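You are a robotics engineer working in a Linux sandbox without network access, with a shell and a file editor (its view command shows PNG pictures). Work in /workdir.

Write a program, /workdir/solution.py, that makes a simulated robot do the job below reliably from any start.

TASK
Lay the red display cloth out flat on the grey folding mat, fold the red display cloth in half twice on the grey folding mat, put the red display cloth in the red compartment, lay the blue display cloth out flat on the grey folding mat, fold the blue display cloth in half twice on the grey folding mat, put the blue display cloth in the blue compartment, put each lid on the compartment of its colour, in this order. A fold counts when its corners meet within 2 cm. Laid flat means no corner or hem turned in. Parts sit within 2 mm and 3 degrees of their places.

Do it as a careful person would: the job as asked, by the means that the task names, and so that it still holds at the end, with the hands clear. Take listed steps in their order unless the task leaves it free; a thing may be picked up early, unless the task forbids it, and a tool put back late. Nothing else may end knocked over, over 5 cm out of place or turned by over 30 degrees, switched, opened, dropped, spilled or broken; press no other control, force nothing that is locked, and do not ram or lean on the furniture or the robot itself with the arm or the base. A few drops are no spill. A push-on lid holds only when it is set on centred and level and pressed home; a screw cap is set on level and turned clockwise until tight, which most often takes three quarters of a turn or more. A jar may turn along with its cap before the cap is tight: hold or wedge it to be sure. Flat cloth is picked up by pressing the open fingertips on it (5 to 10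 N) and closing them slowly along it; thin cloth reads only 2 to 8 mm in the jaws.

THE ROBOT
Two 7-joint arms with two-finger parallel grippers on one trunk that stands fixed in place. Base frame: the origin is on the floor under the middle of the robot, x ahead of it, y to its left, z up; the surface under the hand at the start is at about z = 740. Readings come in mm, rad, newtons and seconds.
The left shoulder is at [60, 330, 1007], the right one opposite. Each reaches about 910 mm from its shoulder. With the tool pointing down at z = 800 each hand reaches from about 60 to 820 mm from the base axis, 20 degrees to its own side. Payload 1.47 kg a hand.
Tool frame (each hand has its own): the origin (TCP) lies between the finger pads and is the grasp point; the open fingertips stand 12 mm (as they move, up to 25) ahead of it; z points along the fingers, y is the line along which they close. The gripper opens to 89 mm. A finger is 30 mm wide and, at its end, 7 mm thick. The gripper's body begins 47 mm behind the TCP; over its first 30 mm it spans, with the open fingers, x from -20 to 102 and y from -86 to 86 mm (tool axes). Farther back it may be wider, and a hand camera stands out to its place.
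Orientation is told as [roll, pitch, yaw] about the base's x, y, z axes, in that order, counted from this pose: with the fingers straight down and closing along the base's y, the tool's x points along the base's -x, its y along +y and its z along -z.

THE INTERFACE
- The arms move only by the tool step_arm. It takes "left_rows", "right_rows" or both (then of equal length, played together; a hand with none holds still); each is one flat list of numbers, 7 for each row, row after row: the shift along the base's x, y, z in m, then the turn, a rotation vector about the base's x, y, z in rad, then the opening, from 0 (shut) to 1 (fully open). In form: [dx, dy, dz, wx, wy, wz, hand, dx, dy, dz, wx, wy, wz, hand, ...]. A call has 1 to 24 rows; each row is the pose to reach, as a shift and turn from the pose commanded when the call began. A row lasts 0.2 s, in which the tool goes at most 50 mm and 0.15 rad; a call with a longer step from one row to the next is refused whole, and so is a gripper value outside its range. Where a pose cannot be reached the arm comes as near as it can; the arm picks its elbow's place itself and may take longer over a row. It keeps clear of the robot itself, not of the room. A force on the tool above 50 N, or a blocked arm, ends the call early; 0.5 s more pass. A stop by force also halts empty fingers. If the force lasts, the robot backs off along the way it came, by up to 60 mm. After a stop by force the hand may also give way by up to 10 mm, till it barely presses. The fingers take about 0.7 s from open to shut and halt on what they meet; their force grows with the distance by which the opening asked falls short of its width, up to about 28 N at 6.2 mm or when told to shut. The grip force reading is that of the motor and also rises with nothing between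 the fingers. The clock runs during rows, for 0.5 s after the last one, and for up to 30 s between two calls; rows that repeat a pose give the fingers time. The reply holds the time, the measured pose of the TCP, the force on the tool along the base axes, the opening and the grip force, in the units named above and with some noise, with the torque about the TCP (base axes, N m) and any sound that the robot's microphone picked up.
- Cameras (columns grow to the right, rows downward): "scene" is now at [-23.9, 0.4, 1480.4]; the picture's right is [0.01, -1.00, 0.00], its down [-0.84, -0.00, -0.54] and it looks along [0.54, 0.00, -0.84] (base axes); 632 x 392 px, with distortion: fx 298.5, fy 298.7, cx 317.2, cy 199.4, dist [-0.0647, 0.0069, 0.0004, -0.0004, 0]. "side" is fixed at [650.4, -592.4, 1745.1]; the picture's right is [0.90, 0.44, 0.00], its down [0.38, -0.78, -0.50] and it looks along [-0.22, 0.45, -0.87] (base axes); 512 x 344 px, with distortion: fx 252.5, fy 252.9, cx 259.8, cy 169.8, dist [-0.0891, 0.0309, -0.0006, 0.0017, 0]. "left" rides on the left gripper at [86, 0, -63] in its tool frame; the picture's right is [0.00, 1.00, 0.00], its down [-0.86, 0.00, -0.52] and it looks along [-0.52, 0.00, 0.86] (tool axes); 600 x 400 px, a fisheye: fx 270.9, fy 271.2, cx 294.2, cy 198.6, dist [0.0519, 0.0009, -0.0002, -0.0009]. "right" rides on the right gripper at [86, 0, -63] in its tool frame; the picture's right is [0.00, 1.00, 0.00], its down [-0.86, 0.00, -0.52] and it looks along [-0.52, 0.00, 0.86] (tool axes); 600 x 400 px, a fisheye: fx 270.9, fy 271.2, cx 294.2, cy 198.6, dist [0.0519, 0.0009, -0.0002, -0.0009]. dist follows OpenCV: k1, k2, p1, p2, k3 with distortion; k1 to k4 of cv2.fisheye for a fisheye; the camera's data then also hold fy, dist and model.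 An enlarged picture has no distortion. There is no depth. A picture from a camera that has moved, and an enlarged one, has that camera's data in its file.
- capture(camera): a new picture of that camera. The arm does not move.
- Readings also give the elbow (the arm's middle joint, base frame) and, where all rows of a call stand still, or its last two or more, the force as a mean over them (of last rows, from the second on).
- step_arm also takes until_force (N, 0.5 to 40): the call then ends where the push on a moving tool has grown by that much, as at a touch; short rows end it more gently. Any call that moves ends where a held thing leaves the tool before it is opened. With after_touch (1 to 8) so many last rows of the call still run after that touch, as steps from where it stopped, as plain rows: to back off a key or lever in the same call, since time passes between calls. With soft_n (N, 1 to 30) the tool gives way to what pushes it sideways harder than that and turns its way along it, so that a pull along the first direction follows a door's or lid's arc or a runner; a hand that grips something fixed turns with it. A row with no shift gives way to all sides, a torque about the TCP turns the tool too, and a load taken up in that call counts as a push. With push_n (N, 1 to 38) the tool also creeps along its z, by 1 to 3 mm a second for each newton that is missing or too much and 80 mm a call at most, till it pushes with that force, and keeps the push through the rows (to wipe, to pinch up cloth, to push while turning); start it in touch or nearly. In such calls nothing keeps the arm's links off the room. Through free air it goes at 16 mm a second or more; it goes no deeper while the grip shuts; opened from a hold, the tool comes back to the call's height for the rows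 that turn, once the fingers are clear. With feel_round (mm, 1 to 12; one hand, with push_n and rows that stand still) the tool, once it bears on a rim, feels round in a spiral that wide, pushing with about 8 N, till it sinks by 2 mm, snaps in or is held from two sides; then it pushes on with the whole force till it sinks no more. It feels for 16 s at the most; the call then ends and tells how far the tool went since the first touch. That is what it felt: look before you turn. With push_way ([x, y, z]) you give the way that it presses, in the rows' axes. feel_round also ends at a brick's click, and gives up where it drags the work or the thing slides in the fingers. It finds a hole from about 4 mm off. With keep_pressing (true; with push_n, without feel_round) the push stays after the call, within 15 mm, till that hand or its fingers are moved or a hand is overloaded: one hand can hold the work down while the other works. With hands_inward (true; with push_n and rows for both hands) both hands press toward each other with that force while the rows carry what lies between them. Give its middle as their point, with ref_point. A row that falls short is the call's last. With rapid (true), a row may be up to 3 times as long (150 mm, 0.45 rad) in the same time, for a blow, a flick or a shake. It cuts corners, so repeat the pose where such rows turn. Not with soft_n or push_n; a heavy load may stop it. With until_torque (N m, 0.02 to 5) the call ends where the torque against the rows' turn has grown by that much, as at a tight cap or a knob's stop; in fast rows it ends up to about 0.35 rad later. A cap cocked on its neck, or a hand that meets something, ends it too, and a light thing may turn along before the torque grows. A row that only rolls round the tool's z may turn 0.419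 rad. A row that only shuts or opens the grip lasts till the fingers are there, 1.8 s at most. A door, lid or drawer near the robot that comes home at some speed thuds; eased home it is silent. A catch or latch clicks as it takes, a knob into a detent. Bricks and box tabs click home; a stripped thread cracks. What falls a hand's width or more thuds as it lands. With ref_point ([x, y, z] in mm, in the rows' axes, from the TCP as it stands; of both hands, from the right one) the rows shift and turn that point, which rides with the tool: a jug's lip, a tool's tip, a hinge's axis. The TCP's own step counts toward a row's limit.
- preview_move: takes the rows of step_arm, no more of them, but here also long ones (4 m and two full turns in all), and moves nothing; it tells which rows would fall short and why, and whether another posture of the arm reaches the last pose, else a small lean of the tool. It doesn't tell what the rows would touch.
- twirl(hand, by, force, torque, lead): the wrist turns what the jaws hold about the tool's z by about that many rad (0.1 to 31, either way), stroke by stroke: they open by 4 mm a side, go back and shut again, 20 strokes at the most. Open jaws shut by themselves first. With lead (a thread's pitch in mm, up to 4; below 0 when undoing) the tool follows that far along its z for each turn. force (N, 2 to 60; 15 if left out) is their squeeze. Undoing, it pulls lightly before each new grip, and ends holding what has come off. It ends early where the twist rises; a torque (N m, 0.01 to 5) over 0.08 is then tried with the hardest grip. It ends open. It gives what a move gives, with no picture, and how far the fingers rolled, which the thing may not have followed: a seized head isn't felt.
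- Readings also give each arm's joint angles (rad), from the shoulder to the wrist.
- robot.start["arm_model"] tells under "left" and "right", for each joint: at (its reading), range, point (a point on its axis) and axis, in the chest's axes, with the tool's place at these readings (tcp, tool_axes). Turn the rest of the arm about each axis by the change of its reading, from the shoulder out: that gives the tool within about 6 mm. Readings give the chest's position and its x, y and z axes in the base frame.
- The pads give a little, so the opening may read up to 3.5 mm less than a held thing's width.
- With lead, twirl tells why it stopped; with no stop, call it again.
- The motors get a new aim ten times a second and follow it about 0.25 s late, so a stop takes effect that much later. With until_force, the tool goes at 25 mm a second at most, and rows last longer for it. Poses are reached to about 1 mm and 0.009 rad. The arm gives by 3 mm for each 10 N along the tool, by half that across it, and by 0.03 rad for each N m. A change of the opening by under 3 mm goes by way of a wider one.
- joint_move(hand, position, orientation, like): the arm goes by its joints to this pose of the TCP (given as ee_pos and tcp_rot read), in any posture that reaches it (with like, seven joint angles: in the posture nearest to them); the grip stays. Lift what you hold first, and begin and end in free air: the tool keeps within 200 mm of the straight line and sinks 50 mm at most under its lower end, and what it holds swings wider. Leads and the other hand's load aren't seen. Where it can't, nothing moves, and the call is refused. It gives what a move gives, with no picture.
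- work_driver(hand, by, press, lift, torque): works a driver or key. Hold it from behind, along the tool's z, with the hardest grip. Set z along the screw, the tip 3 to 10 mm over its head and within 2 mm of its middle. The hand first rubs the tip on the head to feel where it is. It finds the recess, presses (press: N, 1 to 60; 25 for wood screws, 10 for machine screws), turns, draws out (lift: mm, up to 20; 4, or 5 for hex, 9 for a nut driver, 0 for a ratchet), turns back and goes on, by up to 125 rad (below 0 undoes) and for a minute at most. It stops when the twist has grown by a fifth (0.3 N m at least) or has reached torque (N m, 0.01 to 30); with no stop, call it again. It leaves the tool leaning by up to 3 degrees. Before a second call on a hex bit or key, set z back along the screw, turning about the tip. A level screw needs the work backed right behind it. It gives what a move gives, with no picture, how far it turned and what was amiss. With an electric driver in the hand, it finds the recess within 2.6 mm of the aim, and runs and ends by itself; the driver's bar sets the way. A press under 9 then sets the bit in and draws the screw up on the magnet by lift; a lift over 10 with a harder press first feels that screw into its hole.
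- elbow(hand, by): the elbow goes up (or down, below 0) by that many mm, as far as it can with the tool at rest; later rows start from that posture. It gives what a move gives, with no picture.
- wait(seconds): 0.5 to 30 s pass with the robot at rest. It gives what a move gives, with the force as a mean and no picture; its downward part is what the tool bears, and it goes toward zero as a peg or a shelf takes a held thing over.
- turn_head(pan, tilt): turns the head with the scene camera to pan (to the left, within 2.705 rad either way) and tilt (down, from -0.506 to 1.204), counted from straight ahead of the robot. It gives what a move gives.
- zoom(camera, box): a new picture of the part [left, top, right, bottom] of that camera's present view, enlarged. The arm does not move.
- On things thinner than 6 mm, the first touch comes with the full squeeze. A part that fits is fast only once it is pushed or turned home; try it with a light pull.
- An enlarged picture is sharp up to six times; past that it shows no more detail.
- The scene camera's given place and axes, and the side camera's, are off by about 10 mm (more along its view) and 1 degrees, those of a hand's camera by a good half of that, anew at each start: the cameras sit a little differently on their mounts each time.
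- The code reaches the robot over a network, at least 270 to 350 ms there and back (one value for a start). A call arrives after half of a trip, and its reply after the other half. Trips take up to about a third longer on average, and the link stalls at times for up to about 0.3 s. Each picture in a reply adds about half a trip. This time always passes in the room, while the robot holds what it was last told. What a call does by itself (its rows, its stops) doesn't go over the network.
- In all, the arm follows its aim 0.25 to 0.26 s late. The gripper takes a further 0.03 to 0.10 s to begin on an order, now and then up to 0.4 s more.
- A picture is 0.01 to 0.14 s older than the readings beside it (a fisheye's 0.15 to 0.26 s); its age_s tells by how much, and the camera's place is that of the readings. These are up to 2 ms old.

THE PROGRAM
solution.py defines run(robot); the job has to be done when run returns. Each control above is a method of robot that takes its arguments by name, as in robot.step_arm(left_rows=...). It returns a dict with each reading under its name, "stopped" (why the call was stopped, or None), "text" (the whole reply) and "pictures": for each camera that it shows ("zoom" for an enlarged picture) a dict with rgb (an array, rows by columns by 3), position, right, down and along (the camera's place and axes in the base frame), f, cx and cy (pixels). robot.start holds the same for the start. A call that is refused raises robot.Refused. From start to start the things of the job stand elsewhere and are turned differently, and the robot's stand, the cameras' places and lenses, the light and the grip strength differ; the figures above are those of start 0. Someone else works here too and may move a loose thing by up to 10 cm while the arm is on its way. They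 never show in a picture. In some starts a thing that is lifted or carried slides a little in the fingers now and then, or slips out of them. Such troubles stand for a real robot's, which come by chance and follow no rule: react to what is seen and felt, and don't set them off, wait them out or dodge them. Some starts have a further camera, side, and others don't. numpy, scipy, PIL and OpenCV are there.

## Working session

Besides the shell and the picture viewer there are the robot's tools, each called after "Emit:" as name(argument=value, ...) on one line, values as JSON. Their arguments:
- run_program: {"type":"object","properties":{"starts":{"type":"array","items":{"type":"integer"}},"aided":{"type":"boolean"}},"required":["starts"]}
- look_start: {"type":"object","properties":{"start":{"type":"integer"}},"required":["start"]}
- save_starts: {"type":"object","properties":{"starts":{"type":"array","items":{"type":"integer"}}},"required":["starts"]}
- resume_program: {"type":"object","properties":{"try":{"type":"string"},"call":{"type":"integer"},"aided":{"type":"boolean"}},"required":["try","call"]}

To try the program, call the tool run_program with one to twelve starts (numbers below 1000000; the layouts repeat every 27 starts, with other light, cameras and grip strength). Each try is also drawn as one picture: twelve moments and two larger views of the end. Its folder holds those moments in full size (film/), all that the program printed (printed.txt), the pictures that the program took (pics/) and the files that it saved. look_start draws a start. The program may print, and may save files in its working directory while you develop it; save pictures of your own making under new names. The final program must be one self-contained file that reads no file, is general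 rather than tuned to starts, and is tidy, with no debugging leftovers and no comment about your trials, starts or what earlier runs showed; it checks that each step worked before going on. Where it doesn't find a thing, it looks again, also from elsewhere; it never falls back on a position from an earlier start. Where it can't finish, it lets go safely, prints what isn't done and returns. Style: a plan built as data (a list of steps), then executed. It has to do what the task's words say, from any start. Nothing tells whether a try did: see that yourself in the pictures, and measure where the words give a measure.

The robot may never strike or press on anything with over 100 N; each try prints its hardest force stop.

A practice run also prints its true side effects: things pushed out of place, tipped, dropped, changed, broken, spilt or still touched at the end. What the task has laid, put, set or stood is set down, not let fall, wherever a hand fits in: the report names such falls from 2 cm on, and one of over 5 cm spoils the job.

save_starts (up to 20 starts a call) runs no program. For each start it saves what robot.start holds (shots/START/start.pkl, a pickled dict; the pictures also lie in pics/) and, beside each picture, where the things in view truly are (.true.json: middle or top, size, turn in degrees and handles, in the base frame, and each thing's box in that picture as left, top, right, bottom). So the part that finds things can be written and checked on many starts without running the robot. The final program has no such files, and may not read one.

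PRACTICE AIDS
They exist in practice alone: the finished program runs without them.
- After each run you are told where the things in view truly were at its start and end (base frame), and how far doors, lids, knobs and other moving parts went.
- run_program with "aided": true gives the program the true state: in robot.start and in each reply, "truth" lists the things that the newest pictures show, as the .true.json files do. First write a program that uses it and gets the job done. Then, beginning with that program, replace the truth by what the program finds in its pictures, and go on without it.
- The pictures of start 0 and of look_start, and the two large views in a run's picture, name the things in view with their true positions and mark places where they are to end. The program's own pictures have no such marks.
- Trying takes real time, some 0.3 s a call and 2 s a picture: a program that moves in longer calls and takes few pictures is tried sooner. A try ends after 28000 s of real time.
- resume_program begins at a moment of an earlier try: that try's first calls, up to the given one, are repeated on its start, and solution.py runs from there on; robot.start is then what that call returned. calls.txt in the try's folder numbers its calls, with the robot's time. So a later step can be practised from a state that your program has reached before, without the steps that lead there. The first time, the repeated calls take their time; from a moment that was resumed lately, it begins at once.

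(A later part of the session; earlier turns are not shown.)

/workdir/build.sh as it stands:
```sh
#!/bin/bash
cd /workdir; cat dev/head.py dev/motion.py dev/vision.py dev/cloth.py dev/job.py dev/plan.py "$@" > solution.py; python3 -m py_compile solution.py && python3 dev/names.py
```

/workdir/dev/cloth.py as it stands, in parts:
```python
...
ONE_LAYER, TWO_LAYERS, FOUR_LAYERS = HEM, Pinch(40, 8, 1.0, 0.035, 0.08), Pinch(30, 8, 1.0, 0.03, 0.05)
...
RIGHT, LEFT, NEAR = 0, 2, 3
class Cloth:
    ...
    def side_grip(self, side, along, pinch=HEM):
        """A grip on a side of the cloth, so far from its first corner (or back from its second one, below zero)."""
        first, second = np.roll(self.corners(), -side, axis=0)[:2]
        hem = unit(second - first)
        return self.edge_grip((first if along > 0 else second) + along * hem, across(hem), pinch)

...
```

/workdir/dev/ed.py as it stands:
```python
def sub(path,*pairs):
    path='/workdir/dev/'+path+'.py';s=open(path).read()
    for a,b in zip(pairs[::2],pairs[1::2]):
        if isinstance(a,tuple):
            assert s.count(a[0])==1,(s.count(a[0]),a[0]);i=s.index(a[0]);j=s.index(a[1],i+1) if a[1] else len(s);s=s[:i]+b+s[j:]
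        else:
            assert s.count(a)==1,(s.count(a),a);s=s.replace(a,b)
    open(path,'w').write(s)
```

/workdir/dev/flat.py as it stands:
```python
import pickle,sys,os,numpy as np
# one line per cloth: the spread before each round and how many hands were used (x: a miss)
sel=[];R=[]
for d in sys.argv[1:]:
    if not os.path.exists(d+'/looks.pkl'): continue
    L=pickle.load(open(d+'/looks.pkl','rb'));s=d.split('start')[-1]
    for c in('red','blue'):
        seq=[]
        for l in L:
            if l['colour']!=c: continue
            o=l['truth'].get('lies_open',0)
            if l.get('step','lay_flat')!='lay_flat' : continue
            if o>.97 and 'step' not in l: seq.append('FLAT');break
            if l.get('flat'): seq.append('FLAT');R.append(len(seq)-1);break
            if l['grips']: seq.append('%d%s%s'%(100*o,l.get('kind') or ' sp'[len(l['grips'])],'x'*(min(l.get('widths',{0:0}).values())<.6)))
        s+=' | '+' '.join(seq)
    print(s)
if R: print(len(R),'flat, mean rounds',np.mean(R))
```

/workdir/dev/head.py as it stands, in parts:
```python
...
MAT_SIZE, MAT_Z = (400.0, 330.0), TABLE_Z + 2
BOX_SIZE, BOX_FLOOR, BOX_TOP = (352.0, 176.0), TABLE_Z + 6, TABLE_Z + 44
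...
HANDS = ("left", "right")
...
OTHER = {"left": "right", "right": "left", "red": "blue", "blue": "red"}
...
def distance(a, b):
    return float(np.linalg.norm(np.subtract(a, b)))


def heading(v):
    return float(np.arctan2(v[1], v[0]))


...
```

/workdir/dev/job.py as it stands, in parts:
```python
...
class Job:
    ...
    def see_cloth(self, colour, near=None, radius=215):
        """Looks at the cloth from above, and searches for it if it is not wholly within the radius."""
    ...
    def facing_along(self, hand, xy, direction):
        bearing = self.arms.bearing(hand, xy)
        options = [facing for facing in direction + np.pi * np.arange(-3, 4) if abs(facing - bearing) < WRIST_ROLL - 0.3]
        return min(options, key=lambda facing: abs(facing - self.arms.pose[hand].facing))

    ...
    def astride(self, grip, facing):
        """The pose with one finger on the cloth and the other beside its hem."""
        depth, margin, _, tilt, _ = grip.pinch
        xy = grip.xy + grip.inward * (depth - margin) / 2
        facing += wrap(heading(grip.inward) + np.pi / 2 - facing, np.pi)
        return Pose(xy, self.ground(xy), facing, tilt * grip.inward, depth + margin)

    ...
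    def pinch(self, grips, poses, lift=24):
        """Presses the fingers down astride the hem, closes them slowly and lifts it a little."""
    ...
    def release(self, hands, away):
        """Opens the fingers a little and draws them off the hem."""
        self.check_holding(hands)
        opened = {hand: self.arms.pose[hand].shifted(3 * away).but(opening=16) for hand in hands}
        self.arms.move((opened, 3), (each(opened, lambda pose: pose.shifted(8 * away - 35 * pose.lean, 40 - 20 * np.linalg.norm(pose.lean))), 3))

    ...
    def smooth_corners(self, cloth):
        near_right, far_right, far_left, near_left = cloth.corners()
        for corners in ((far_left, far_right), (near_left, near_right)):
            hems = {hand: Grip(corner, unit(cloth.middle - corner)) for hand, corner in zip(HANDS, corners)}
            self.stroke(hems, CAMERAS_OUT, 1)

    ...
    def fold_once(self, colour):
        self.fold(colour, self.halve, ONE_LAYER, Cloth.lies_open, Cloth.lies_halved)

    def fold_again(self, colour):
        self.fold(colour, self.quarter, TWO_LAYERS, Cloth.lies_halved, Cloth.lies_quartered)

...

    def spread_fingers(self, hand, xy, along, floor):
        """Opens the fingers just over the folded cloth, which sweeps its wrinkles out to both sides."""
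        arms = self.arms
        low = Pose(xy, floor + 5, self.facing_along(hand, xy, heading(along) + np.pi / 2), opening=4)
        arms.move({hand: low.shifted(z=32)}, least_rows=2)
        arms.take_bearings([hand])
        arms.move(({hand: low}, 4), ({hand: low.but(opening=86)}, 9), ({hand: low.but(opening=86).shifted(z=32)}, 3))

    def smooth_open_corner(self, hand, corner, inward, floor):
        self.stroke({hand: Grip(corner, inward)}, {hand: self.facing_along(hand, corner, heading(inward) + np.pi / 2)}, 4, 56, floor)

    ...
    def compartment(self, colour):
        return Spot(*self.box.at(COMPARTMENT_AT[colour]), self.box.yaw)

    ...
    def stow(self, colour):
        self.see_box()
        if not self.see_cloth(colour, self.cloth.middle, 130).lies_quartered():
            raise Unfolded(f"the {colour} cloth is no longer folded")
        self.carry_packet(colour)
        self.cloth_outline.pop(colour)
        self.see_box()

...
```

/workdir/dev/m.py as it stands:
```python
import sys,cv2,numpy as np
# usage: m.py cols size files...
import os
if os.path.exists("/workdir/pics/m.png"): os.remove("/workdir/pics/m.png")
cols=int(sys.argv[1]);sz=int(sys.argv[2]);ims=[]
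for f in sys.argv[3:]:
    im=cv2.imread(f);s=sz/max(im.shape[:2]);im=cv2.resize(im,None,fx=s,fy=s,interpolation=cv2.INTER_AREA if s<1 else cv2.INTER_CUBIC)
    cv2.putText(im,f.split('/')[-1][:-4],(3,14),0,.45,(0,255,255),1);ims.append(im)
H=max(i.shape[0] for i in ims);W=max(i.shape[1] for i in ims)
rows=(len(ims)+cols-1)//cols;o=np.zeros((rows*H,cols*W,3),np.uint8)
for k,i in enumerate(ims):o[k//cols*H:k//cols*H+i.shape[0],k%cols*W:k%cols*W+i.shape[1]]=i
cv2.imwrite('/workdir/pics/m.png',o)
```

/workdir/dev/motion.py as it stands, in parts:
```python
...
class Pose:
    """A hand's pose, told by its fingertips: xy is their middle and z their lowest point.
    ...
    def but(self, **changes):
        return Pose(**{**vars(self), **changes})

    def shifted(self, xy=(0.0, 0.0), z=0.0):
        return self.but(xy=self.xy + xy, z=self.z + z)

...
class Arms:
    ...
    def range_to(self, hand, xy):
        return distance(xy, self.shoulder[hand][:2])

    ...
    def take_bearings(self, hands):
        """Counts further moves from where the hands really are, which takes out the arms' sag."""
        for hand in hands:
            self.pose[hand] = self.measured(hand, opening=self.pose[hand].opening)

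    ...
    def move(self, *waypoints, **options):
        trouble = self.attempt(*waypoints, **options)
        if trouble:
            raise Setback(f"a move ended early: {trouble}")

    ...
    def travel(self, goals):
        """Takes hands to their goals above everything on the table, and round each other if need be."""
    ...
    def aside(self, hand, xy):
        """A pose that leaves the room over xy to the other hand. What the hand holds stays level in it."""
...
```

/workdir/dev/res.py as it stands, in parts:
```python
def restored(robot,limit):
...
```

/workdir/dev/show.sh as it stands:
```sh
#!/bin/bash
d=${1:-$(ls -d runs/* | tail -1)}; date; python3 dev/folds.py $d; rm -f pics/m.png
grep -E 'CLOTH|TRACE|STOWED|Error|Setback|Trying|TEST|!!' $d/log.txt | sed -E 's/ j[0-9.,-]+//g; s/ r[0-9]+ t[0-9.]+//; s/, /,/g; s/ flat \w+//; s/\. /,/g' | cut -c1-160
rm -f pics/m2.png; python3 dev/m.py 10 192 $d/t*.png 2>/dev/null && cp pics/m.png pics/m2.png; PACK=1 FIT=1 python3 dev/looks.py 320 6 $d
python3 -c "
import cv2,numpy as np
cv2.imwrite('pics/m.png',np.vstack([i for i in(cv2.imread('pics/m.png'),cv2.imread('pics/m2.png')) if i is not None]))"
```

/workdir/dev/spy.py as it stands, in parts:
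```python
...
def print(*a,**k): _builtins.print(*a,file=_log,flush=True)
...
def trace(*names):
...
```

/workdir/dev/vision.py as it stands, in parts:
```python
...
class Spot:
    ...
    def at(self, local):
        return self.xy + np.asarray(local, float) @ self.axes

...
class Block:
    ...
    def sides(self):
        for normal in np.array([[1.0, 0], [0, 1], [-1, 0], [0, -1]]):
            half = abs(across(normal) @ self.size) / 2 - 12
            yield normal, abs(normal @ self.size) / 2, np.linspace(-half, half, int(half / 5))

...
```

View /workdir/pics/m.png

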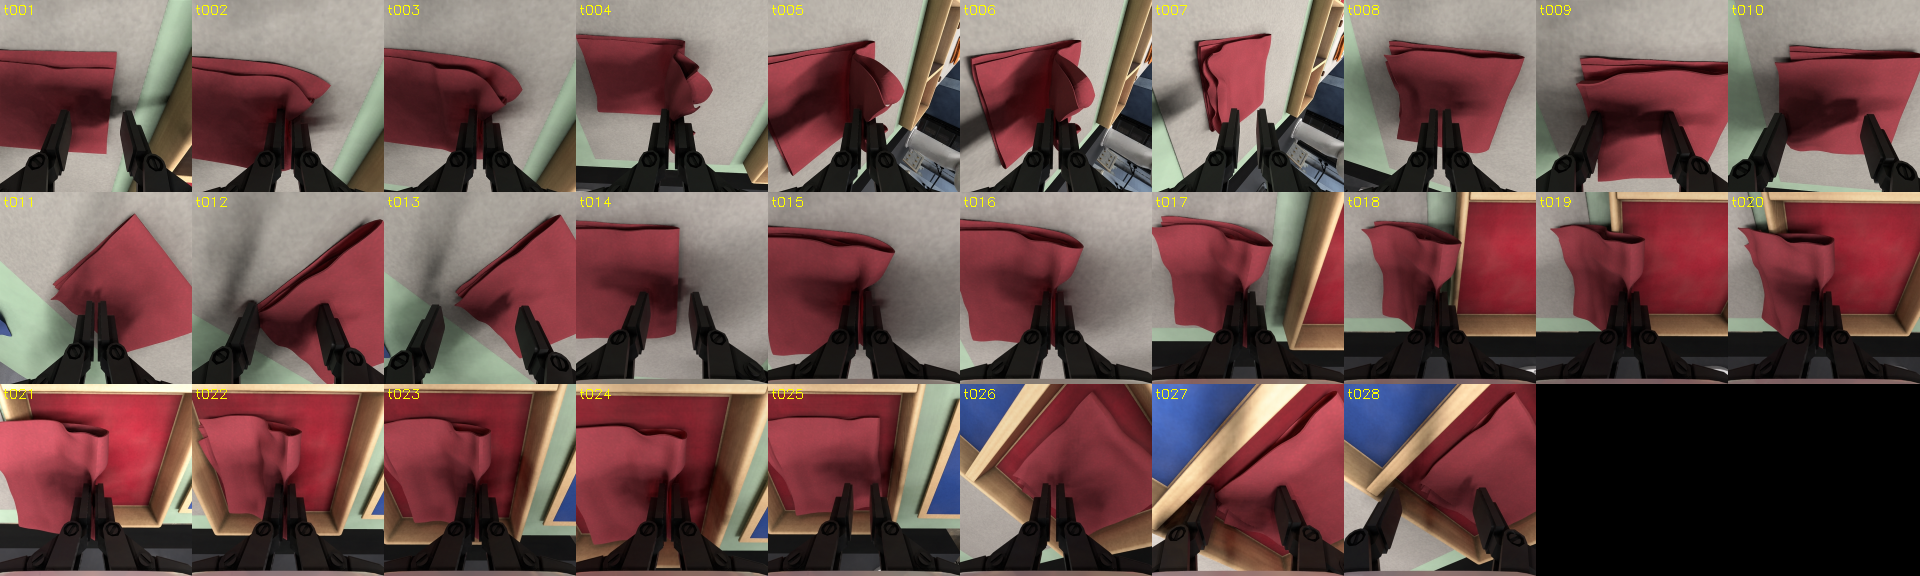

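```bash
cd /workdir/dev; python3 - <<'E'
from ed import sub
sub('job',
("    def spread_fingers(","    def smooth_open_corner("),
'''    def press_crease(self, side, places, layers):
        """Runs the two fingers apart along the crease at that side of the cloth, from each of the places on it."""
        arms = self.arms
        for along in places:
            edge = self.cloth.side_grip(side, along)
            xy = edge.xy + 9 * edge.inward
            hand = min(HANDS, key=lambda hand: arms.range_to(hand, self.cloth.middle))
            low = Pose(xy, MAT_Z + 1.2 * layers, self.facing_along(hand, xy, heading(edge.inward)), opening=4)
            if distance(arms.pose[hand].tcp, low.tcp) < 180:
                arms.move({hand: low.shifted(z=32)}, least_rows=3)
            else:
                arms.travel({hand: low.shifted(z=32), OTHER[hand]: arms.aside(OTHER[hand], xy)})
            arms.take_bearings([hand])
            arms.move(*(({hand: low.but(opening=opening).shifted(z=z)}, rows)
                        for opening, z, rows in ((4, 20, 1), (30, 0.5, 5), (84, 0, 8), (86, -2, 3), (86, 32, 3))))

''')
E
cat > exp10.py <<'E'
trace('quarter','carry_packet','press_crease')
def run(robot):
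    r,j=restored(robot,700)
    try:
        j.smooth_corners(j.see_cloth('red',j.work.xy));j.see_cloth('red',j.work.xy);j.fold_once('red')
        j.press_crease(NEAR,(128,55,-55),2);j.see_cloth('red',j.cloth.middle)
        j.fold_again('red');j.press_crease(RIGHT,(-56,),4);j.stow('red');print('STOWED',r.truth['red display cloth'])
    except BaseException: print(_tb.format_exc())
E
cd ..; ./build.sh dev/spy.py dev/res.py dev/exp10.py; python3 dev/mock.py | tail -3
```

```text
[ 669. -169.](590, -64) ok 824
[ 600. -219.](440, -114) ok 828
[ 619. -119.](540, -14) ok 830
```

Emit:
resume_program(try="010_start4", call=141, aided=true)

```text
start 4: the program ran to its end; ended at 568 s after 100 calls; force stops 0; side effects: none; picture: runs/037_start4/film.png
truly, at the start (base frame, mm): red display cloth middle [428.0, 343.0, 761.0], its own corners [[455.0, 323.0, 741.0], [434.0, 263.0, 758.0], [375.0, 241.0, 744.0], [394.0, 419.0, 742.0]], 24% lying open; grey folding mat top [490.0, 86.0, 742.0], turned -90.0 degrees; red compartment top [387.0, -197.0, 746.0], turned -90.0 degrees; blue display cloth middle [621.0, 428.0, 761.0], its own corners [[603.0, 453.0, 742.0], [625.0, 504.0, 753.0], [720.0, 486.0, 741.0], [545.0, 415.0, 741.0]], 22% lying open; blue compartment top [563.0, -197.0, 746.0], turned -90.0 degrees; red box lid middle [598.0, -419.0, 756.0], turned 156.0 degrees; blue box lid middle [378.0, -419.0, 756.0], turned -90.0 degrees; cloth box middle [475.0, -197.0, 762.0], turned -90.0 degrees
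truly, at the end (base frame, mm): red display cloth middle [385.0, -188.0, 751.0], its own corners [[441.0, -122.0, 752.0], [443.0, -124.0, 751.0], [447.0, -133.0, 761.0], [431.0, -124.0, 763.0]], 26% lying open; grey folding mat top [490.0, 86.0, 742.0], turned -90.0 degrees; red compartment top [387.0, -197.0, 746.0], turned -90.0 degrees; blue display cloth middle [621.0, 428.0, 761.0], its own corners [[603.0, 453.0, 742.0], [625.0, 504.0, 753.0], [720.0, 486.0, 741.0], [545.0, 415.0, 741.0]], 22% lying open; blue compartment top [563.0, -197.0, 746.0], turned -90.0 degrees; red box lid middle [598.0, -419.0, 756.0], turned 156.0 degrees; blue box lid middle [378.0, -419.0, 756.0], turned -90.0 degrees; cloth box middle [475.0, -197.0, 762.0], turned -90.0 degrees
```

```bash
cd /workdir; dev/show.sh | cut -c1-130
```

```text
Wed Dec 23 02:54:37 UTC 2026
4 3:F0.98 11:F0.99 25:H4,11 33:H4,10 49:Q14/14 55:Q14/12 S18/18 top768
   CLOTH red spread 1.03 sides [253,259,256,255.] cut [10, 3, 9, 1.] TRUE 0.98 754.0 [[340,195,750],[588,199,754],[606,-40,743],[3
   CLOTH red spread 1.04 sides [256,258,258,259.] cut [3,2,2,1.] TRUE 0.99 756.0 [[341,199,747],[596,210,751],[612,-42,743],[362,-
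   CLOTH red spread 0.52 sides [129,259,128,262.] cut [2,3,1,2.] TRUE 0.51 755.0 [[573,211,749],[577,211,748],[591,-44,743],[581,-
   TRACE1 pres l463,79,33 w3.8 | 573,211,7 577,211,6 591,-44,1 581,-43,6
   TRACE2 pres l465,79,36 w87.8 | 573,211,7 577,211,6 591,-44,1 581,-43,6
   TRACE3 pres l461,152,34 w3.5 | 573,211,7 577,211,6 591,-44,1 581,-43,6
   TRACE4 pres l460,151,34 w85.4 | 576,212,7 579,211,7 590,-43,1 580,-42,6
   TRACE5 pres l469,-1,34 w3.5 | 576,212,7 579,211,7 590,-43,1 580,-42,6
   TRACE6 pres l468,0,33 w85.7 | 575,211,7 579,211,6 590,-43,1 581,-42,6
   CLOTH red spread 0.53 sides [129,259,129,263.] cut [3,3,2,2.] TRUE 0.51 752.0 [[575,211,749],[579,211,748],[590,-43,743],[581,-
   TRACE7 quar l527,-31,17 w47.7 | 575,211,7 579,211,6 590,-43,1 581,-42,6
   TRACE8 quar l530,-12,0 w3.5 | 575,207,7 579,206,7 565,-35,15 574,-28,11
   TRACE9 quar l527,-3,19 w3.5 | 575,207,7 579,206,7 562,-26,34 572,-17,29
   TRACE10 quar l523,82,85 w3.5 | 575,207,7 579,206,7 562,64,102 571,75,95
   TRACE11 quar l521,140,45 w3.1 | 575,207,7 579,206,7 564,146,74 570,150,57
   TRACE12 quar l519,159,35 w3.1 | 575,207,7 579,206,6 561,165,64 568,168,48
   TRACE13 quar l518,200,59 w16.2 | 575,207,7 578,206,7 562,204,16 565,206,17
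   TRACE14 quar l520,141,36 w4.7 | 575,207,7 578,206,7 562,204,16 565,206,17
   TRACE15 quar l520,168,4 w57.2 | 576,209,7 580,209,6 567,209,16 565,213,12
   TRACE16 quar l518,173,38 w68.9 | 576,209,7 580,209,6 569,209,17 565,211,15
   TRACE17 quar l536,161,36 w3.5 | 576,209,7 580,209,6 569,209,17 565,211,15
   TRACE18 quar l553,182,3 w56.0 | 578,207,1 582,208,0 577,208,2 569,212,2
   TRACE19 quar l557,187,37 w67.7 | 577,208,7 580,208,6 573,209,16 567,212,11
   CLOTH red spread 0.27 sides [131,133,129,132.] cut [2,2,7,2.] TRUE 0.26 765.0 [[577,208,749],[580,208,748],[573,209,758],[567,2
   TRACE20 pres l528,90,36 w3.3 | 577,208,7 580,208,6 573,209,16 567,212,11
   TRACE21 pres l528,89,36 w85.3 | 577,208,7 580,208,6 574,208,17 568,211,12
   CLOTH red spread 0.27 sides [132,134,130,130.] cut [2,3,7,2.] TRUE 0.26 765.0 [[577,208,749],[580,208,748],[574,208,759],[568,2
   TRACE22 carr r516,88,20 w38.4 | 577,208,7 580,208,6 574,208,17 568,211,12
   TRACE23 carr r519,109,1 w9.6 | 577,213,6 580,212,6 574,215,17 567,217,10
   TRACE24 carr r515,113,16 w9.1 | 578,214,7 581,214,6 575,215,17 569,219,11
   TRACE25 carr r384,-50,42 w9.1 | 465,27,7 467,26,6 462,25,16 456,32,14
   TRACE26 carr r384,-235,13 w9.1 | 441,-121,11 443,-123,10 447,-131,21 431,-124,23
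   TRACE27 carr r384,-240,53 w15.6 | 441,-121,11 443,-123,10 447,-131,21 431,-124,23
   TRACE28 carr r405,-177,39 w3.1 | 441,-121,11 443,-123,10 447,-131,21 431,-124,23
   TRACE29 carr r423,-160,7 w55.8 | 441,-122,5 443,-124,4 450,-133,5 432,-119,7
   TRACE30 carr r427,-156,42 w68.5 | 441,-122,10 443,-124,9 447,-133,19 431,-124,21
STOWED {'name': 'red display cloth','centre': [385.0,-188.0,751.0],'corners': [[315.0,-131.0,747.0],[324.0,-257.0,752.0],[447.0,-2
```

View /workdir/pics/m.png

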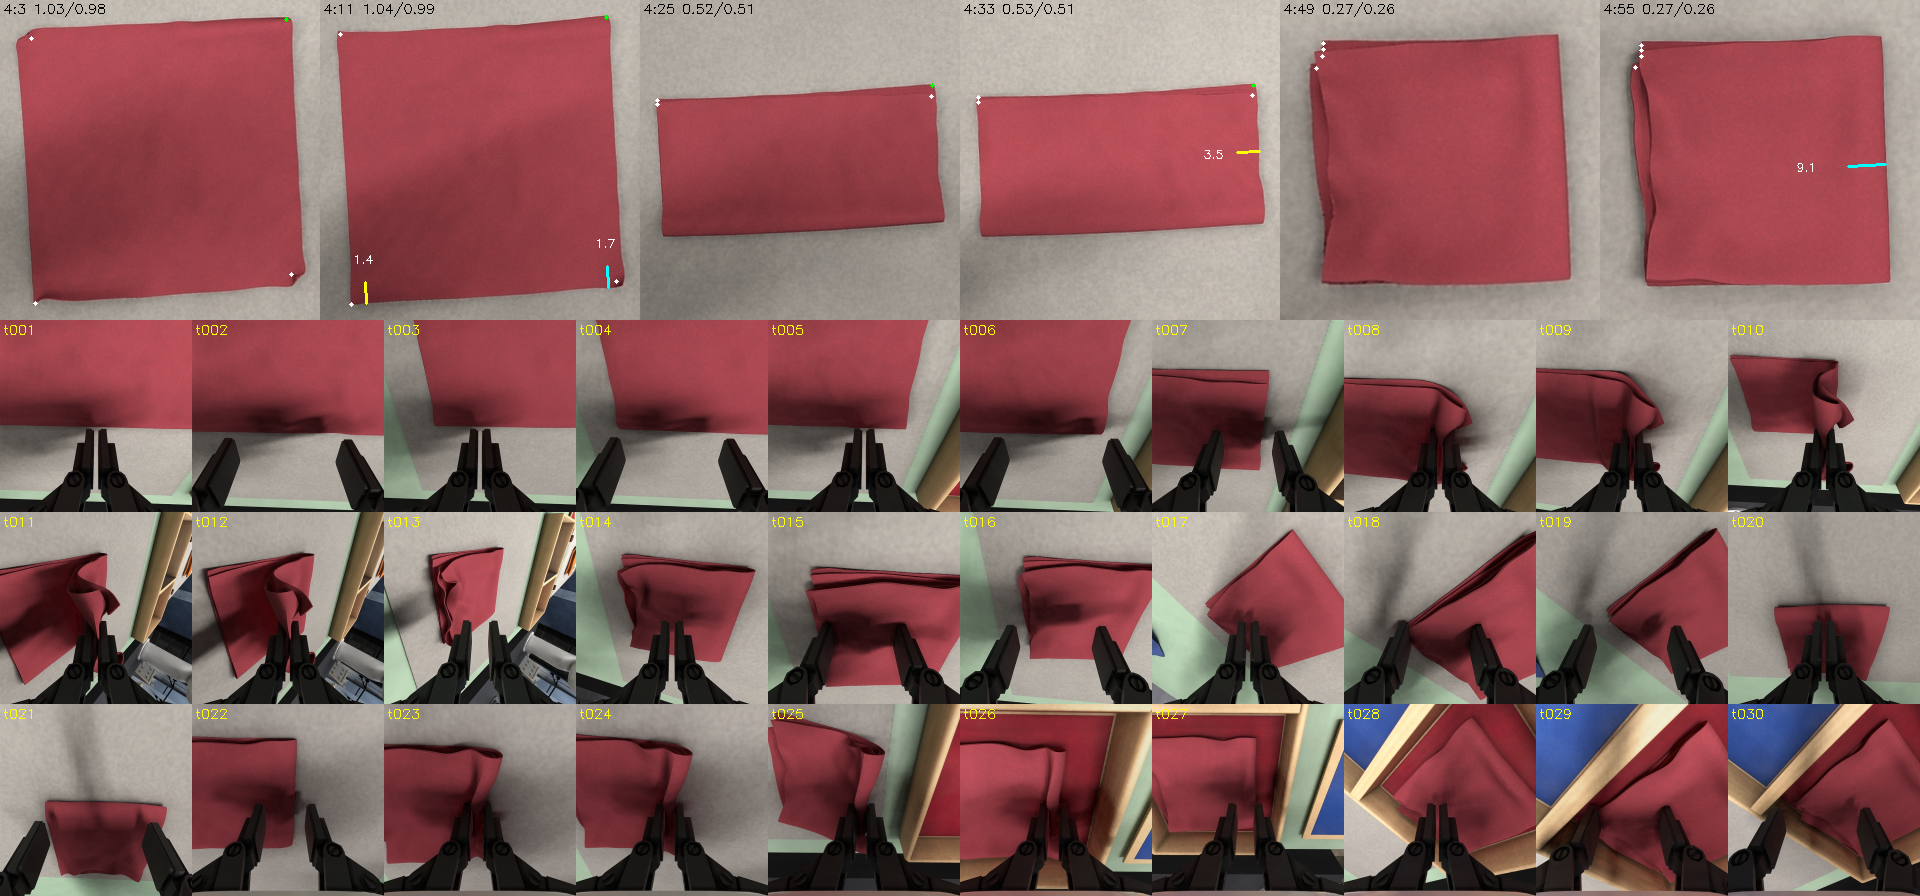

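```bash
cd /workdir/dev; cat > exp11.py <<'E'
trace('carry')
def carry(j,off,depth,path,iron=False):
    arms,hand,size=j.arms,'right',j.cloth.sides()[:2]
    if iron: j.press_crease(RIGHT,(62,),4)
    grip=j.cloth.side_grip(RIGHT,size[0]/2+off,FOUR_LAYERS._replace(depth=depth))
    j.pinch({hand:grip},{hand:j.astride(grip,0)})
    goal=j.compartment('red')
    for part in path:
        arms.move(*({hand:Pose(goal.at((off,depth-size[1]/2+b-8)),BOX_FLOOR+z,goal.yaw,lean*goal.axes[1])} for b,z,lean in part),speed=100)
    j.release([hand],-0.4*j.box.axes[1])
N=int(_os.getcwd().split('/')[-1][:3]) if _os.getcwd().split('/')[-1][:3].isdigit() else 0
VS=[(0,30,[[(185,41,0)],[(145,60,0),(50,62,0)],[(5,36,0),(0,10,0)]]),
    (0,30,[[(185,41,.8)],[(145,66,.9),(45,66,.9)],[(5,42,.3),(0,12,0)]]),
    (0,30,[[(300,110,0),(250,160,0)],[(100,160,0),(95,105,0)],[(70,70,0),(15,36,0),(0,10,0)]]),
    (-25,30,[[(185,41,0)],[(145,60,0),(50,62,0)],[(5,36,0),(0,10,0)]])]
def run(robot):
    r,j=restored(robot,400);print('TEST',_os.getcwd(),N%4)
    try:
        j.see_cloth('red',j.work.at((0,60)));carry(j,*VS[N%4]);print('STOWED',r.truth['red display cloth'])
    except BaseException: print(_tb.format_exc())
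E
cd ..; ./build.sh dev/spy.py dev/res.py dev/exp11.py
```

```text
(no output)
```

Emit:
resume_program(try="023_start26", call=116, aided=true)

```text
start 26: the program ran to its end; ended at 355 s after 22 calls; force stops 0; side effects: none; picture: runs/038_start26/film.png
truly, at the start (base frame, mm): red display cloth middle [485.0, 303.0, 764.0], its own corners [[514.0, 314.0, 742.0], [538.0, 260.0, 751.0], [522.0, 219.0, 741.0], [513.0, 370.0, 772.0]], 20% lying open; grey folding mat top [540.0, -14.0, 742.0], turned -90.0 degrees; red compartment top [437.0, -297.0, 746.0], turned -90.0 degrees; blue display cloth middle [688.0, 247.0, 763.0], its own corners [[675.0, 270.0, 741.0], [678.0, 334.0, 763.0], [727.0, 329.0, 741.0], [645.0, 180.0, 765.0]], 19% lying open; blue compartment top [613.0, -297.0, 746.0], turned -90.0 degrees; red box lid middle [819.0, -531.0, 756.0], turned 31.0 degrees; blue box lid middle [471.0, -551.0, 756.0], turned 23.0 degrees; cloth box middle [525.0, -297.0, 762.0], turned -90.0 degrees
truly, at the end (base frame, mm): red display cloth middle [409.0, -307.0, 766.0], its own corners [[295.0, -223.0, 743.0], [500.0, -192.0, 764.0], [532.0, -390.0, 744.0], [393.0, -356.0, 759.0]], 57% lying open; grey folding mat top [540.0, -14.0, 742.0], turned -90.0 degrees; red compartment top [436.0, -274.0, 746.0], turned -89.0 degrees; blue display cloth middle [688.0, 247.0, 763.0], its own corners [[675.0, 270.0, 741.0], [678.0, 334.0, 763.0], [727.0, 329.0, 741.0], [645.0, 180.0, 765.0]], 19% lying open; blue compartment top [612.0, -270.0, 746.0], turned -89.0 degrees; red box lid middle [819.0, -531.0, 756.0], turned 31.0 degrees; blue box lid middle [471.0, -551.0, 756.0], turned 23.0 degrees; cloth box middle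 [524.0, -272.0, 762.0], turned -89.0 degrees
```

Emit:
resume_program(try="023_start26", call=116, aided=true)

```text
start 26: the program ran to its end; ended at 350 s after 20 calls; force stops 1, the hardest at 56 N; side effects: display cloth red is still touched; picture: runs/039_start26/film.png
truly, at the start (base frame, mm): red display cloth middle [485.0, 303.0, 764.0], its own corners [[514.0, 314.0, 742.0], [538.0, 260.0, 751.0], [522.0, 219.0, 741.0], [513.0, 370.0, 772.0]], 20% lying open; grey folding mat top [540.0, -14.0, 742.0], turned -90.0 degrees; red compartment top [437.0, -297.0, 746.0], turned -90.0 degrees; blue display cloth middle [688.0, 247.0, 763.0], its own corners [[675.0, 270.0, 741.0], [678.0, 334.0, 763.0], [727.0, 329.0, 741.0], [645.0, 180.0, 765.0]], 19% lying open; blue compartment top [613.0, -297.0, 746.0], turned -90.0 degrees; red box lid middle [819.0, -531.0, 756.0], turned 31.0 degrees; blue box lid middle [471.0, -551.0, 756.0], turned 23.0 degrees; cloth box middle [525.0, -297.0, 762.0], turned -90.0 degrees
truly, at the end (base frame, mm): red display cloth middle [418.0, -293.0, 779.0], its own corners [[350.0, -187.0, 745.0], [530.0, -179.0, 747.0], [490.0, -342.0, 747.0], [396.0, -410.0, 806.0]], 63% lying open; grey folding mat top [540.0, -14.0, 742.0], turned -90.0 degrees; red compartment top [435.0, -304.0, 746.0], turned -84.0 degrees; blue display cloth middle [688.0, 247.0, 763.0], its own corners [[675.0, 270.0, 741.0], [678.0, 334.0, 763.0], [727.0, 329.0, 741.0], [645.0, 180.0, 765.0]], 19% lying open; blue compartment top [610.0, -284.0, 746.0], turned -84.0 degrees; red box lid middle [819.0, -531.0, 756.0], turned 31.0 degrees; blue box lid middle [471.0, -551.0, 756.0], turned 23.0 degrees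; cloth box middle [522.0, -294.0, 762.0], turned -84.0 degrees
```

```bash
cd /workdir; for d in $(ls -d runs/* | tail -2); do grep BEGIN $d/log.txt; dev/show.sh $d | cut -c1-130; done;  python3 dev/m.py 7 272 $(for d in $(ls -d runs/* | tail -2); do ls $d/t*.png; done)
```

```text
BEGIN Wed Dec 23 03:00:27 2026
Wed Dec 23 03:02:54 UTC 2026
26 . S290/290 top800
TEST /workdir/runs/038_start26 2
   CLOTH red spread 0.84 sides [205,255,220,258.] cut [1,2,2,3.] TRUE 0.8 755.0 [[393,115,744],[574,109,749],[564,-145,743],[413,-
   TRACE1 carr r460,-133,22 w37.6 | 393,115,2 574,109,7 564,-145,1 413,-139,3
   TRACE2 carr r466,-109,0 w2.2 | 393,114,2 574,109,7 557,-145,1 420,-133,17
   TRACE3 carr r463,-102,18 w2.2 | 393,114,2 574,109,7 547,-143,1 416,-127,32
   TRACE4 carr r436,-149,163 w2.2 | 364,-28,3 546,-35,8 471,-218,142 409,-173,168
   TRACE5 carr r437,-305,107 w2.2 | 284,-144,-4 541,-140,4 500,-361,82 396,-349,14
   TRACE6 carr r437,-398,12 w2.2 | 295,-223,1 500,-192,22 532,-390,1 393,-356,17
   TRACE7 carr r437,-404,53 w16.0 | 295,-223,1 500,-192,22 532,-390,2 393,-356,17
STOWED {'name': 'red display cloth','centre': [409.0,-307.0,766.0],'corners': [[295.0,-223.0,743.0],[388.0,-387.0,778.0],[532.0,-3
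BEGIN Wed Dec 23 03:01:52 2026
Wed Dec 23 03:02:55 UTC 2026
26 .
TEST /workdir/runs/039_start26 3
   CLOTH red spread 0.84 sides [205,255,219,258.] cut [1,2,1,3.] TRUE 0.8 755.0 [[393,115,744],[574,109,749],[564,-145,743],[413,-
   TRACE1 carr r436,-130,20 w38.5 | 393,115,2 574,109,7 564,-145,1 413,-139,3
   TRACE2 carr r440,-109,0 w2.6 | 393,114,2 574,108,7 558,-147,1 418,-131,21
   TRACE3 carr r436,-104,18 w2.6 | 393,114,2 574,108,7 550,-147,1 409,-119,43
   TRACE4 carr r412,-216,43 w2.6 | 374,11,2 555,-5,8 515,-203,-1 384,-222,59
   TRACE5 carr r411,-352,66 w2.6 | 356,-135,2 535,-136,4 489,-333,5 384,-359,87
#11   | R n5 [419.9,-398.3,810.0] F[-1,0,5] w2.6 g28 !! stops so far: 1,the hardest at 56 N / stopped in row 5 (right hand): the f
   TRACE6 carr r420,-397,43 w2.6 | 350,-187,3 530,-179,5 490,-342,5 396,-409,64
   see_cloth('red',j.work.at((0,60)));carry(j,*VS[N%4]);print('STOWED',r.truth['red display cloth'])
    raise Setback(f"a move ended early: {trouble}")
<run_path>.Setback: a move ended early: stopped in row 5 (right hand): the force on the tool passed its limit at 56 N (the reading
```

View /workdir/pics/m.png

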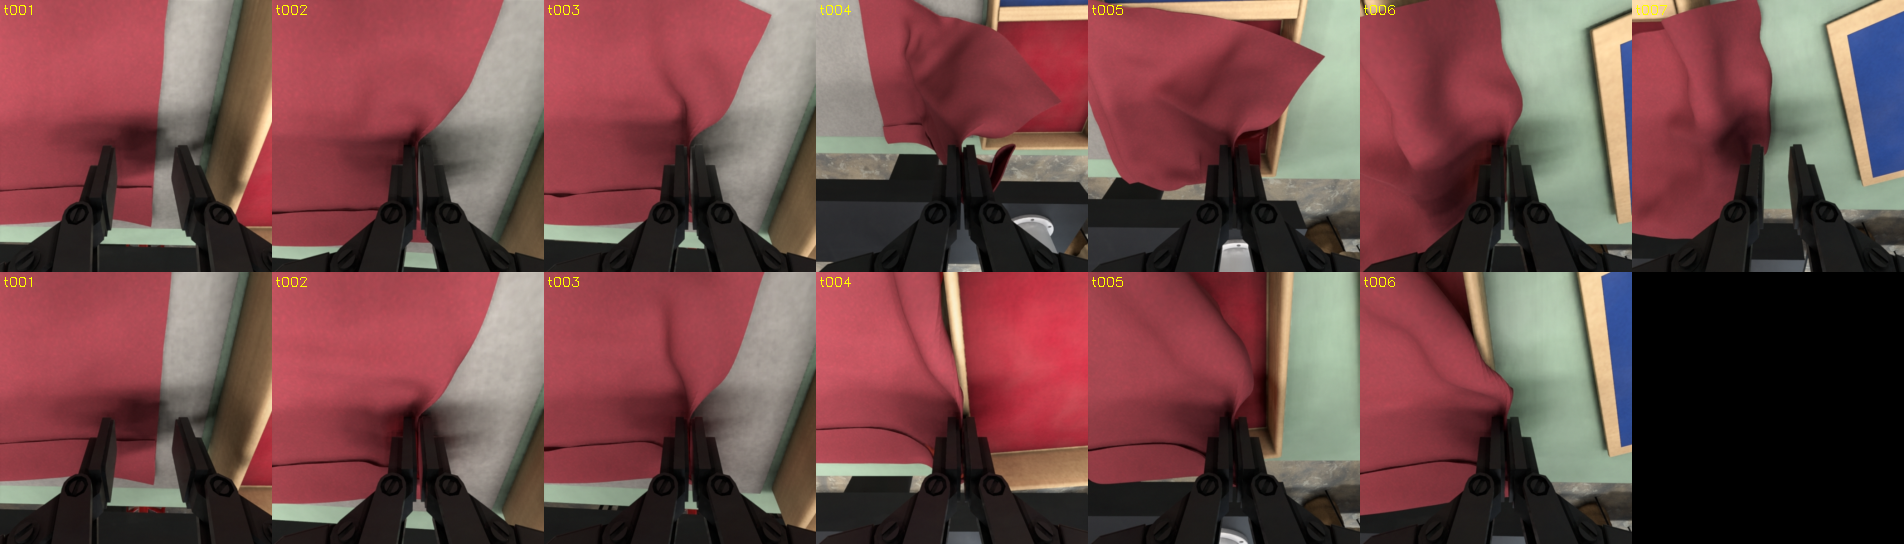

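```bash
cd /workdir; python3 dev/flat.py runs/035* | cut -c1-200; for s in 1 2 3; do grep -B2 'would meet' runs/035_start$s/log.txt | sed -E 's/ j[0-9.,-]+//g; s/ r[0-9]+ t[0-9.]+//' | cut -c1-170; done; cat dev/why.py; sed -n '/^#149/,/^#163/p' runs/035_start6/log.txt | sed -E 's/ j[0-9.,-]+//g; s/ r[0-9]+ t[0-9.]+//' | cut -c1-190
```

```text
1 | 20s 38s 26s 38d 45t 98S FLAT | 27s 36s 44d 39t 81h 71h FLAT
12 | 28s 46d 50h 91S 98S FLAT | 24s 38d 47t 46h FLAT
13 | 25s 42d 32s 47s 47s 49d 66h 34s 50d 52t 79h FLAT | 25s 36d 55h 89S FLAT
14 | 27s 41d 48t 69hx 70h FLAT | 22s 53s 44d 62h FLAT
16 | 28s 52h 75h FLAT | 26s 41s 43d 53h FLAT
17 | 37s 40d 41t 25s 38s 46d 65hx 63h FLAT | 
18 | 26s 50d 49t 73h 95S FLAT | 24s 37d 52tx 56h FLAT
2 | 21s 51d 37t 79hx 87h FLAT | 31s 38s 32d 56hx 60hx 63hx 66h 66s 23s 57d 61h 65h 82h 84h 62h FLAT
22 | 28s 41d 51t 70h 95S FLAT | 19s 42d 44t 97Sx 95S 97S 97S FLAT
3 | 32s 48d 54h 54h FLAT | 17s 71d 41t 73h 85h 96S FLAT
6 | 17s 44d 49tx 46hx 47s 41d 56h FLAT | 26s 54d 72h 97S FLAT
8 | 19s 49d 55h FLAT | 24s 39dx 46h 63hx 64hx 69h FLAT
23 flat, mean rounds 5.695652173913044
#199 pinch<lay_flat  | L n17 [598.6,-170.5,769.9] F[-1,1,4] w1.5 g28 | R n17 [383.8,-196.1,769.0] F[-1,2,8] w2.4 g28
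#200 pinch<lay_flat  | L n2 [596.2,-165.3,790.7] F[-1,0,0] w1.5 g28 | R n2 [381.3,-191.8,789.5] F[0,0,-1] w2.2 g28
Trying again: the hands would meet.
#208 pinch<lay_flat  | L n17 [546.3,249.8,768.9] F[1,-4,9] w1.4 g22 | R n17 [687.5,72.0,769.8] F[-6,4,10] w3.3 g4
#209 pinch<lay_flat  | L n2 [539.1,245.5,786.6] F[2,-2,-2] w1.4 g22 | R n2 [684.4,72.2,784.9] F[-2,3,0] w2.3 g2
Trying again: the hands would meet.
--
#244 pinch<lay_flat  | L n17 [520.0,241.0,768.9] F[-1,-4,11] w3.5 g22 | R n17 [654.3,79.8,768.5] F[-4,4,8] w2.8 g7
#245 pinch<lay_flat  | L n2 [513.0,240.5,787.1] F[1,-2,-1] w1.8 g22 | R n2 [650.1,78.3,782.4] F[-2,2,-1] w2.8 g6
Trying again: the hands would meet.
#49 look_down<see_cloth zoom['left'] r197 t
   CLOTH red spread 0.55 sides [ 17. 283. 218. 349.] cut [18.  8. 19. 15.] TRUE 0.54 769.0 [[464, 210, 741], [601, 40, 745], [524, -132, 757], [639, 84, 745]]
Trying again: the hands would meet.
import sys
sys.argv,args=sys.argv[:1],sys.argv[1:]
src=open('/workdir/dev/mock.py').read().split("if __name__")[0];exec(src)
np.set_printoptions(precision=1,suppress=True,linewidth=200)
for a in args:
    d,n=a.split(':');n=int(n);d='/workdir/runs/'+d
    L=[l for l in pickle.load(open(d+'/looks.pkl','rb')) if l['n']==n][0];o=pickle.load(open(d+'/p%03d.pkl'%n,'rb'))
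    j=Job(Fake(0));j.mat=Spot(*o['mat']);j.box=Spot(*o['box']);c=Cloth(L['outline'])
    print(a,'mat',j.mat.xy.round(),'tips',[(*t.xy.astype(int).tolist(),int(t.angle),int(t.bluntness)) for t in c.tips])
    for g in c.hem_pairs([])[:4]:
        why=[]
        for x in g:
            s=''
            for h in HANDS:
                p=j.astride(x,j.arms.bearing(h,x.xy));s+=h[0]+'%.1f/%d '%(j.effort(h,x,p),j.arms.range_to(h,p.xy))
            why.append('%s %s'%(x.xy.round(),s))
        print('   ',why,bool(j.deal_out(g)))
#149 pinch<carry_packet  | L n14 [479.8,460.4,953.2] F[0,0,-1] w88.5 g0 | R n14 [597.6,60.1,785.2] F[0,0,0] w51.6 g0
#150 pinch<carry_packet  | R n22 [602.0,85.1,769.6] F[0,-5,12] w11.6 g16
#151 pinch<carry_packet  | R n2 [598.0,91.3,784.2] F[0,0,0] w6.4 g26
#152 carry_packet<stow  | R n11 [484.8,-86.8,810.7] F[1,1,-1] w6.3 g25
#153 box_stands<carry_packet zoom['scene'] r719 t
   BOXFIT [-2.25 -1.18 -0.  ] 0.62
#154 carry_packet<stow zoom['right'] r721 t
   SNAP ('drag', 154, 'red', [[549.0, -6.0, 748.0], [547.0, -21.0, 744.0], [547.0, -23.0, 743.0], [556.0, -16.0, 753.0]], 810.0, 6.3)
#155 carry_packet<stow  | R n16 [484.0,-272.3,779.7] F[0,0,0] w6.6 g26
#156 release<carry_packet  | R n6 [483.6,-276.0,820.1] F[0,0,0] w15.2 g0
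#157 carry_packet<stow zoom['right'] r753 t
   SNAP ('in', 157, 'red', [[540.0, -181.0, 753.0], [544.0, -200.0, 748.0], [542.0, -198.0, 747.0], [550.0, -197.0, 755.0]], 819.0, 15.2)
#158 stroke<smooth_open_corner  | R n6 [501.2,-229.7,807.2] F[0,0,0] w9.7 g16
#159 stroke<smooth_open_corner  | R n15 [527.7,-206.8,773.0] F[-2,-1,8] w56.8 g2
#160 stroke<smooth_open_corner  | R n2 [524.8,-208.0,806.2] F[-1,0,-1] w55.5 g0
#161 carry_packet<stow zoom['right'] r779 t
   SNAP ('smooth', 161, 'red', [[546.0, -176.0, 754.0], [550.0, -195.0, 748.0], [548.0, -193.0, 747.0], [556.0, -190.0, 756.0]], 788.0, 55.5)
#162 look_down<see_box  | L n10 [479.8,460.3,953.2] F[0,-1,0] w88.5 g0 | R n10 [576.8,-179.8,1035.2] F[-1,-1,0] w88.2 g0
#163 look_down<see_box zoom['right'] r782 t
```

```bash
cd /workdir; PACK=1 FIT=1 python3 dev/looks.py 240 8 runs/035_start2:10-25 runs/035_start6:0-7 runs/035_start8:8-15
```

```text
Traceback (most recent call last):
  File "/workdir/dev/looks.py", line 23, in <module>
    ims+=[ims[0]*0]*(-len(ims)%cols)
          ~~~^^^
IndexError: list index out of range
```

View /workdir/pics/m.png

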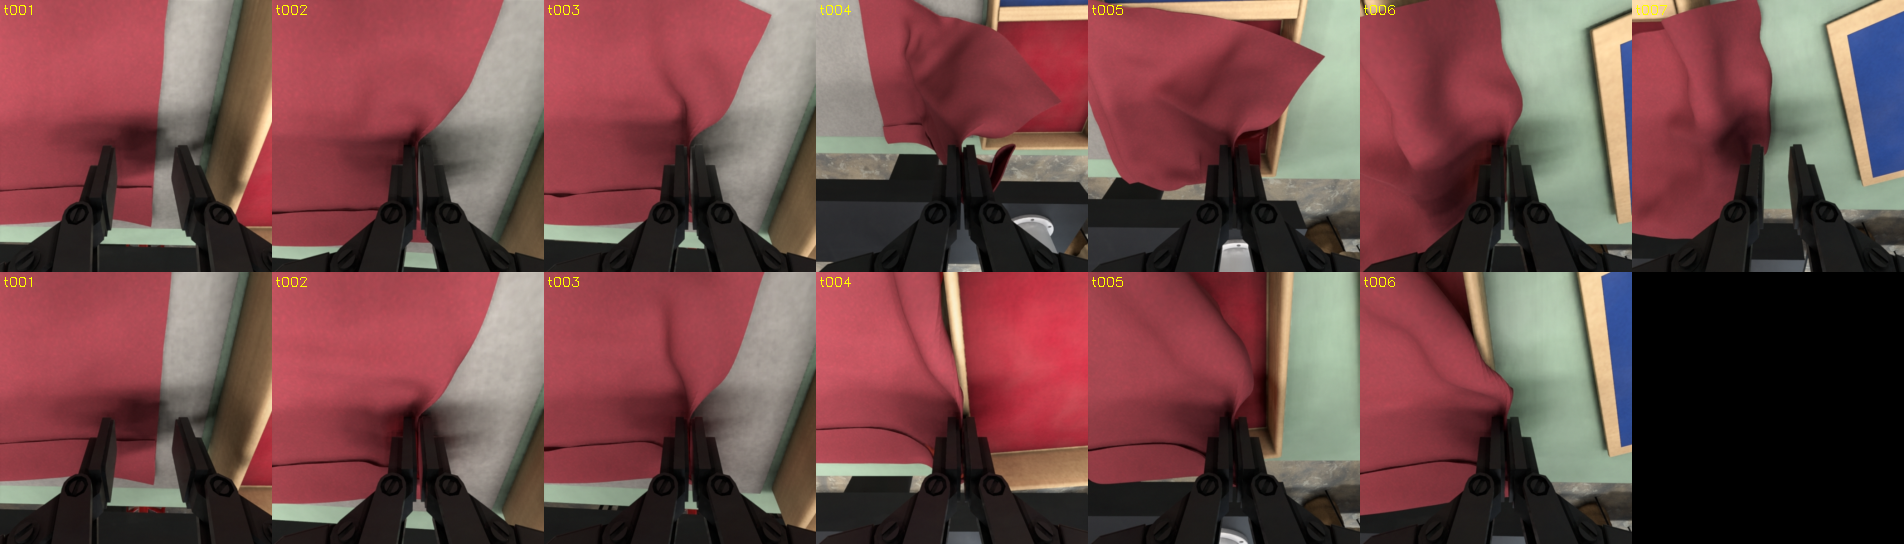

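```bash
cd /workdir; PACK=1 FIT=1 python3 dev/looks.py 272 7 runs/035_start2:175-275 runs/035_start6:45-66 runs/035_start8:150-200 runs/035_start14:55-66 runs/035_start17:92-100; for r in 2:180:186 6:50:54 8:155:160; do IFS=: read s a b <<< $r; sed -n "/^#$a /,/^#$b /p" runs/035_start$s/log.txt | grep -E 'pinch|spread_out' | sed -E 's/ j[0-9.,-]+//g; s/ r[0-9]+ t[0-9.]+//' | cut -c1-170; done
```

```text
#180 pinch<lay_flat  | L n2 [633.3,109.2,785.2] F[0,1,-1] w1.7 g21 | R n2 [491.9,-60.4,785.8] F[0,0,0] w0.0 g18
#50 pinch<lay_flat  | L n17 [599.0,46.3,769.3] F[0,0,3] w4.3 g0 | R n17 [439.4,-97.1,768.7] F[0,0,2] w3.6 g7 !! stopped in row 14 (left hand): the held thing left the too
#51 pinch<lay_flat  | L n7 [598.5,47.1,768.3] F[-3,2,14] w0.1 g21 | R n7 [441.1,-98.1,768.1] F[-2,2,10] w3.6 g6
#52 pinch<lay_flat  | L n2 [591.8,51.7,783.3] F[0,0,0] w0.1 g21 | R n2 [437.9,-96.1,785.3] F[0,0,0] w3.6 g6
#155 pinch<lay_flat  | L n2 [371.8,68.6,785.9] F[0,0,1] w1.7 g28 | R n2 [607.3,84.4,785.0] F[0,-1,0] w0.1 g23
#160 pinch<lay_flat  | L n14 [382.2,79.7,786.0] F[0,0,0] w32.0 g0 | R n14 [604.5,79.7,785.9] F[0,0,0] w31.3 g0
```

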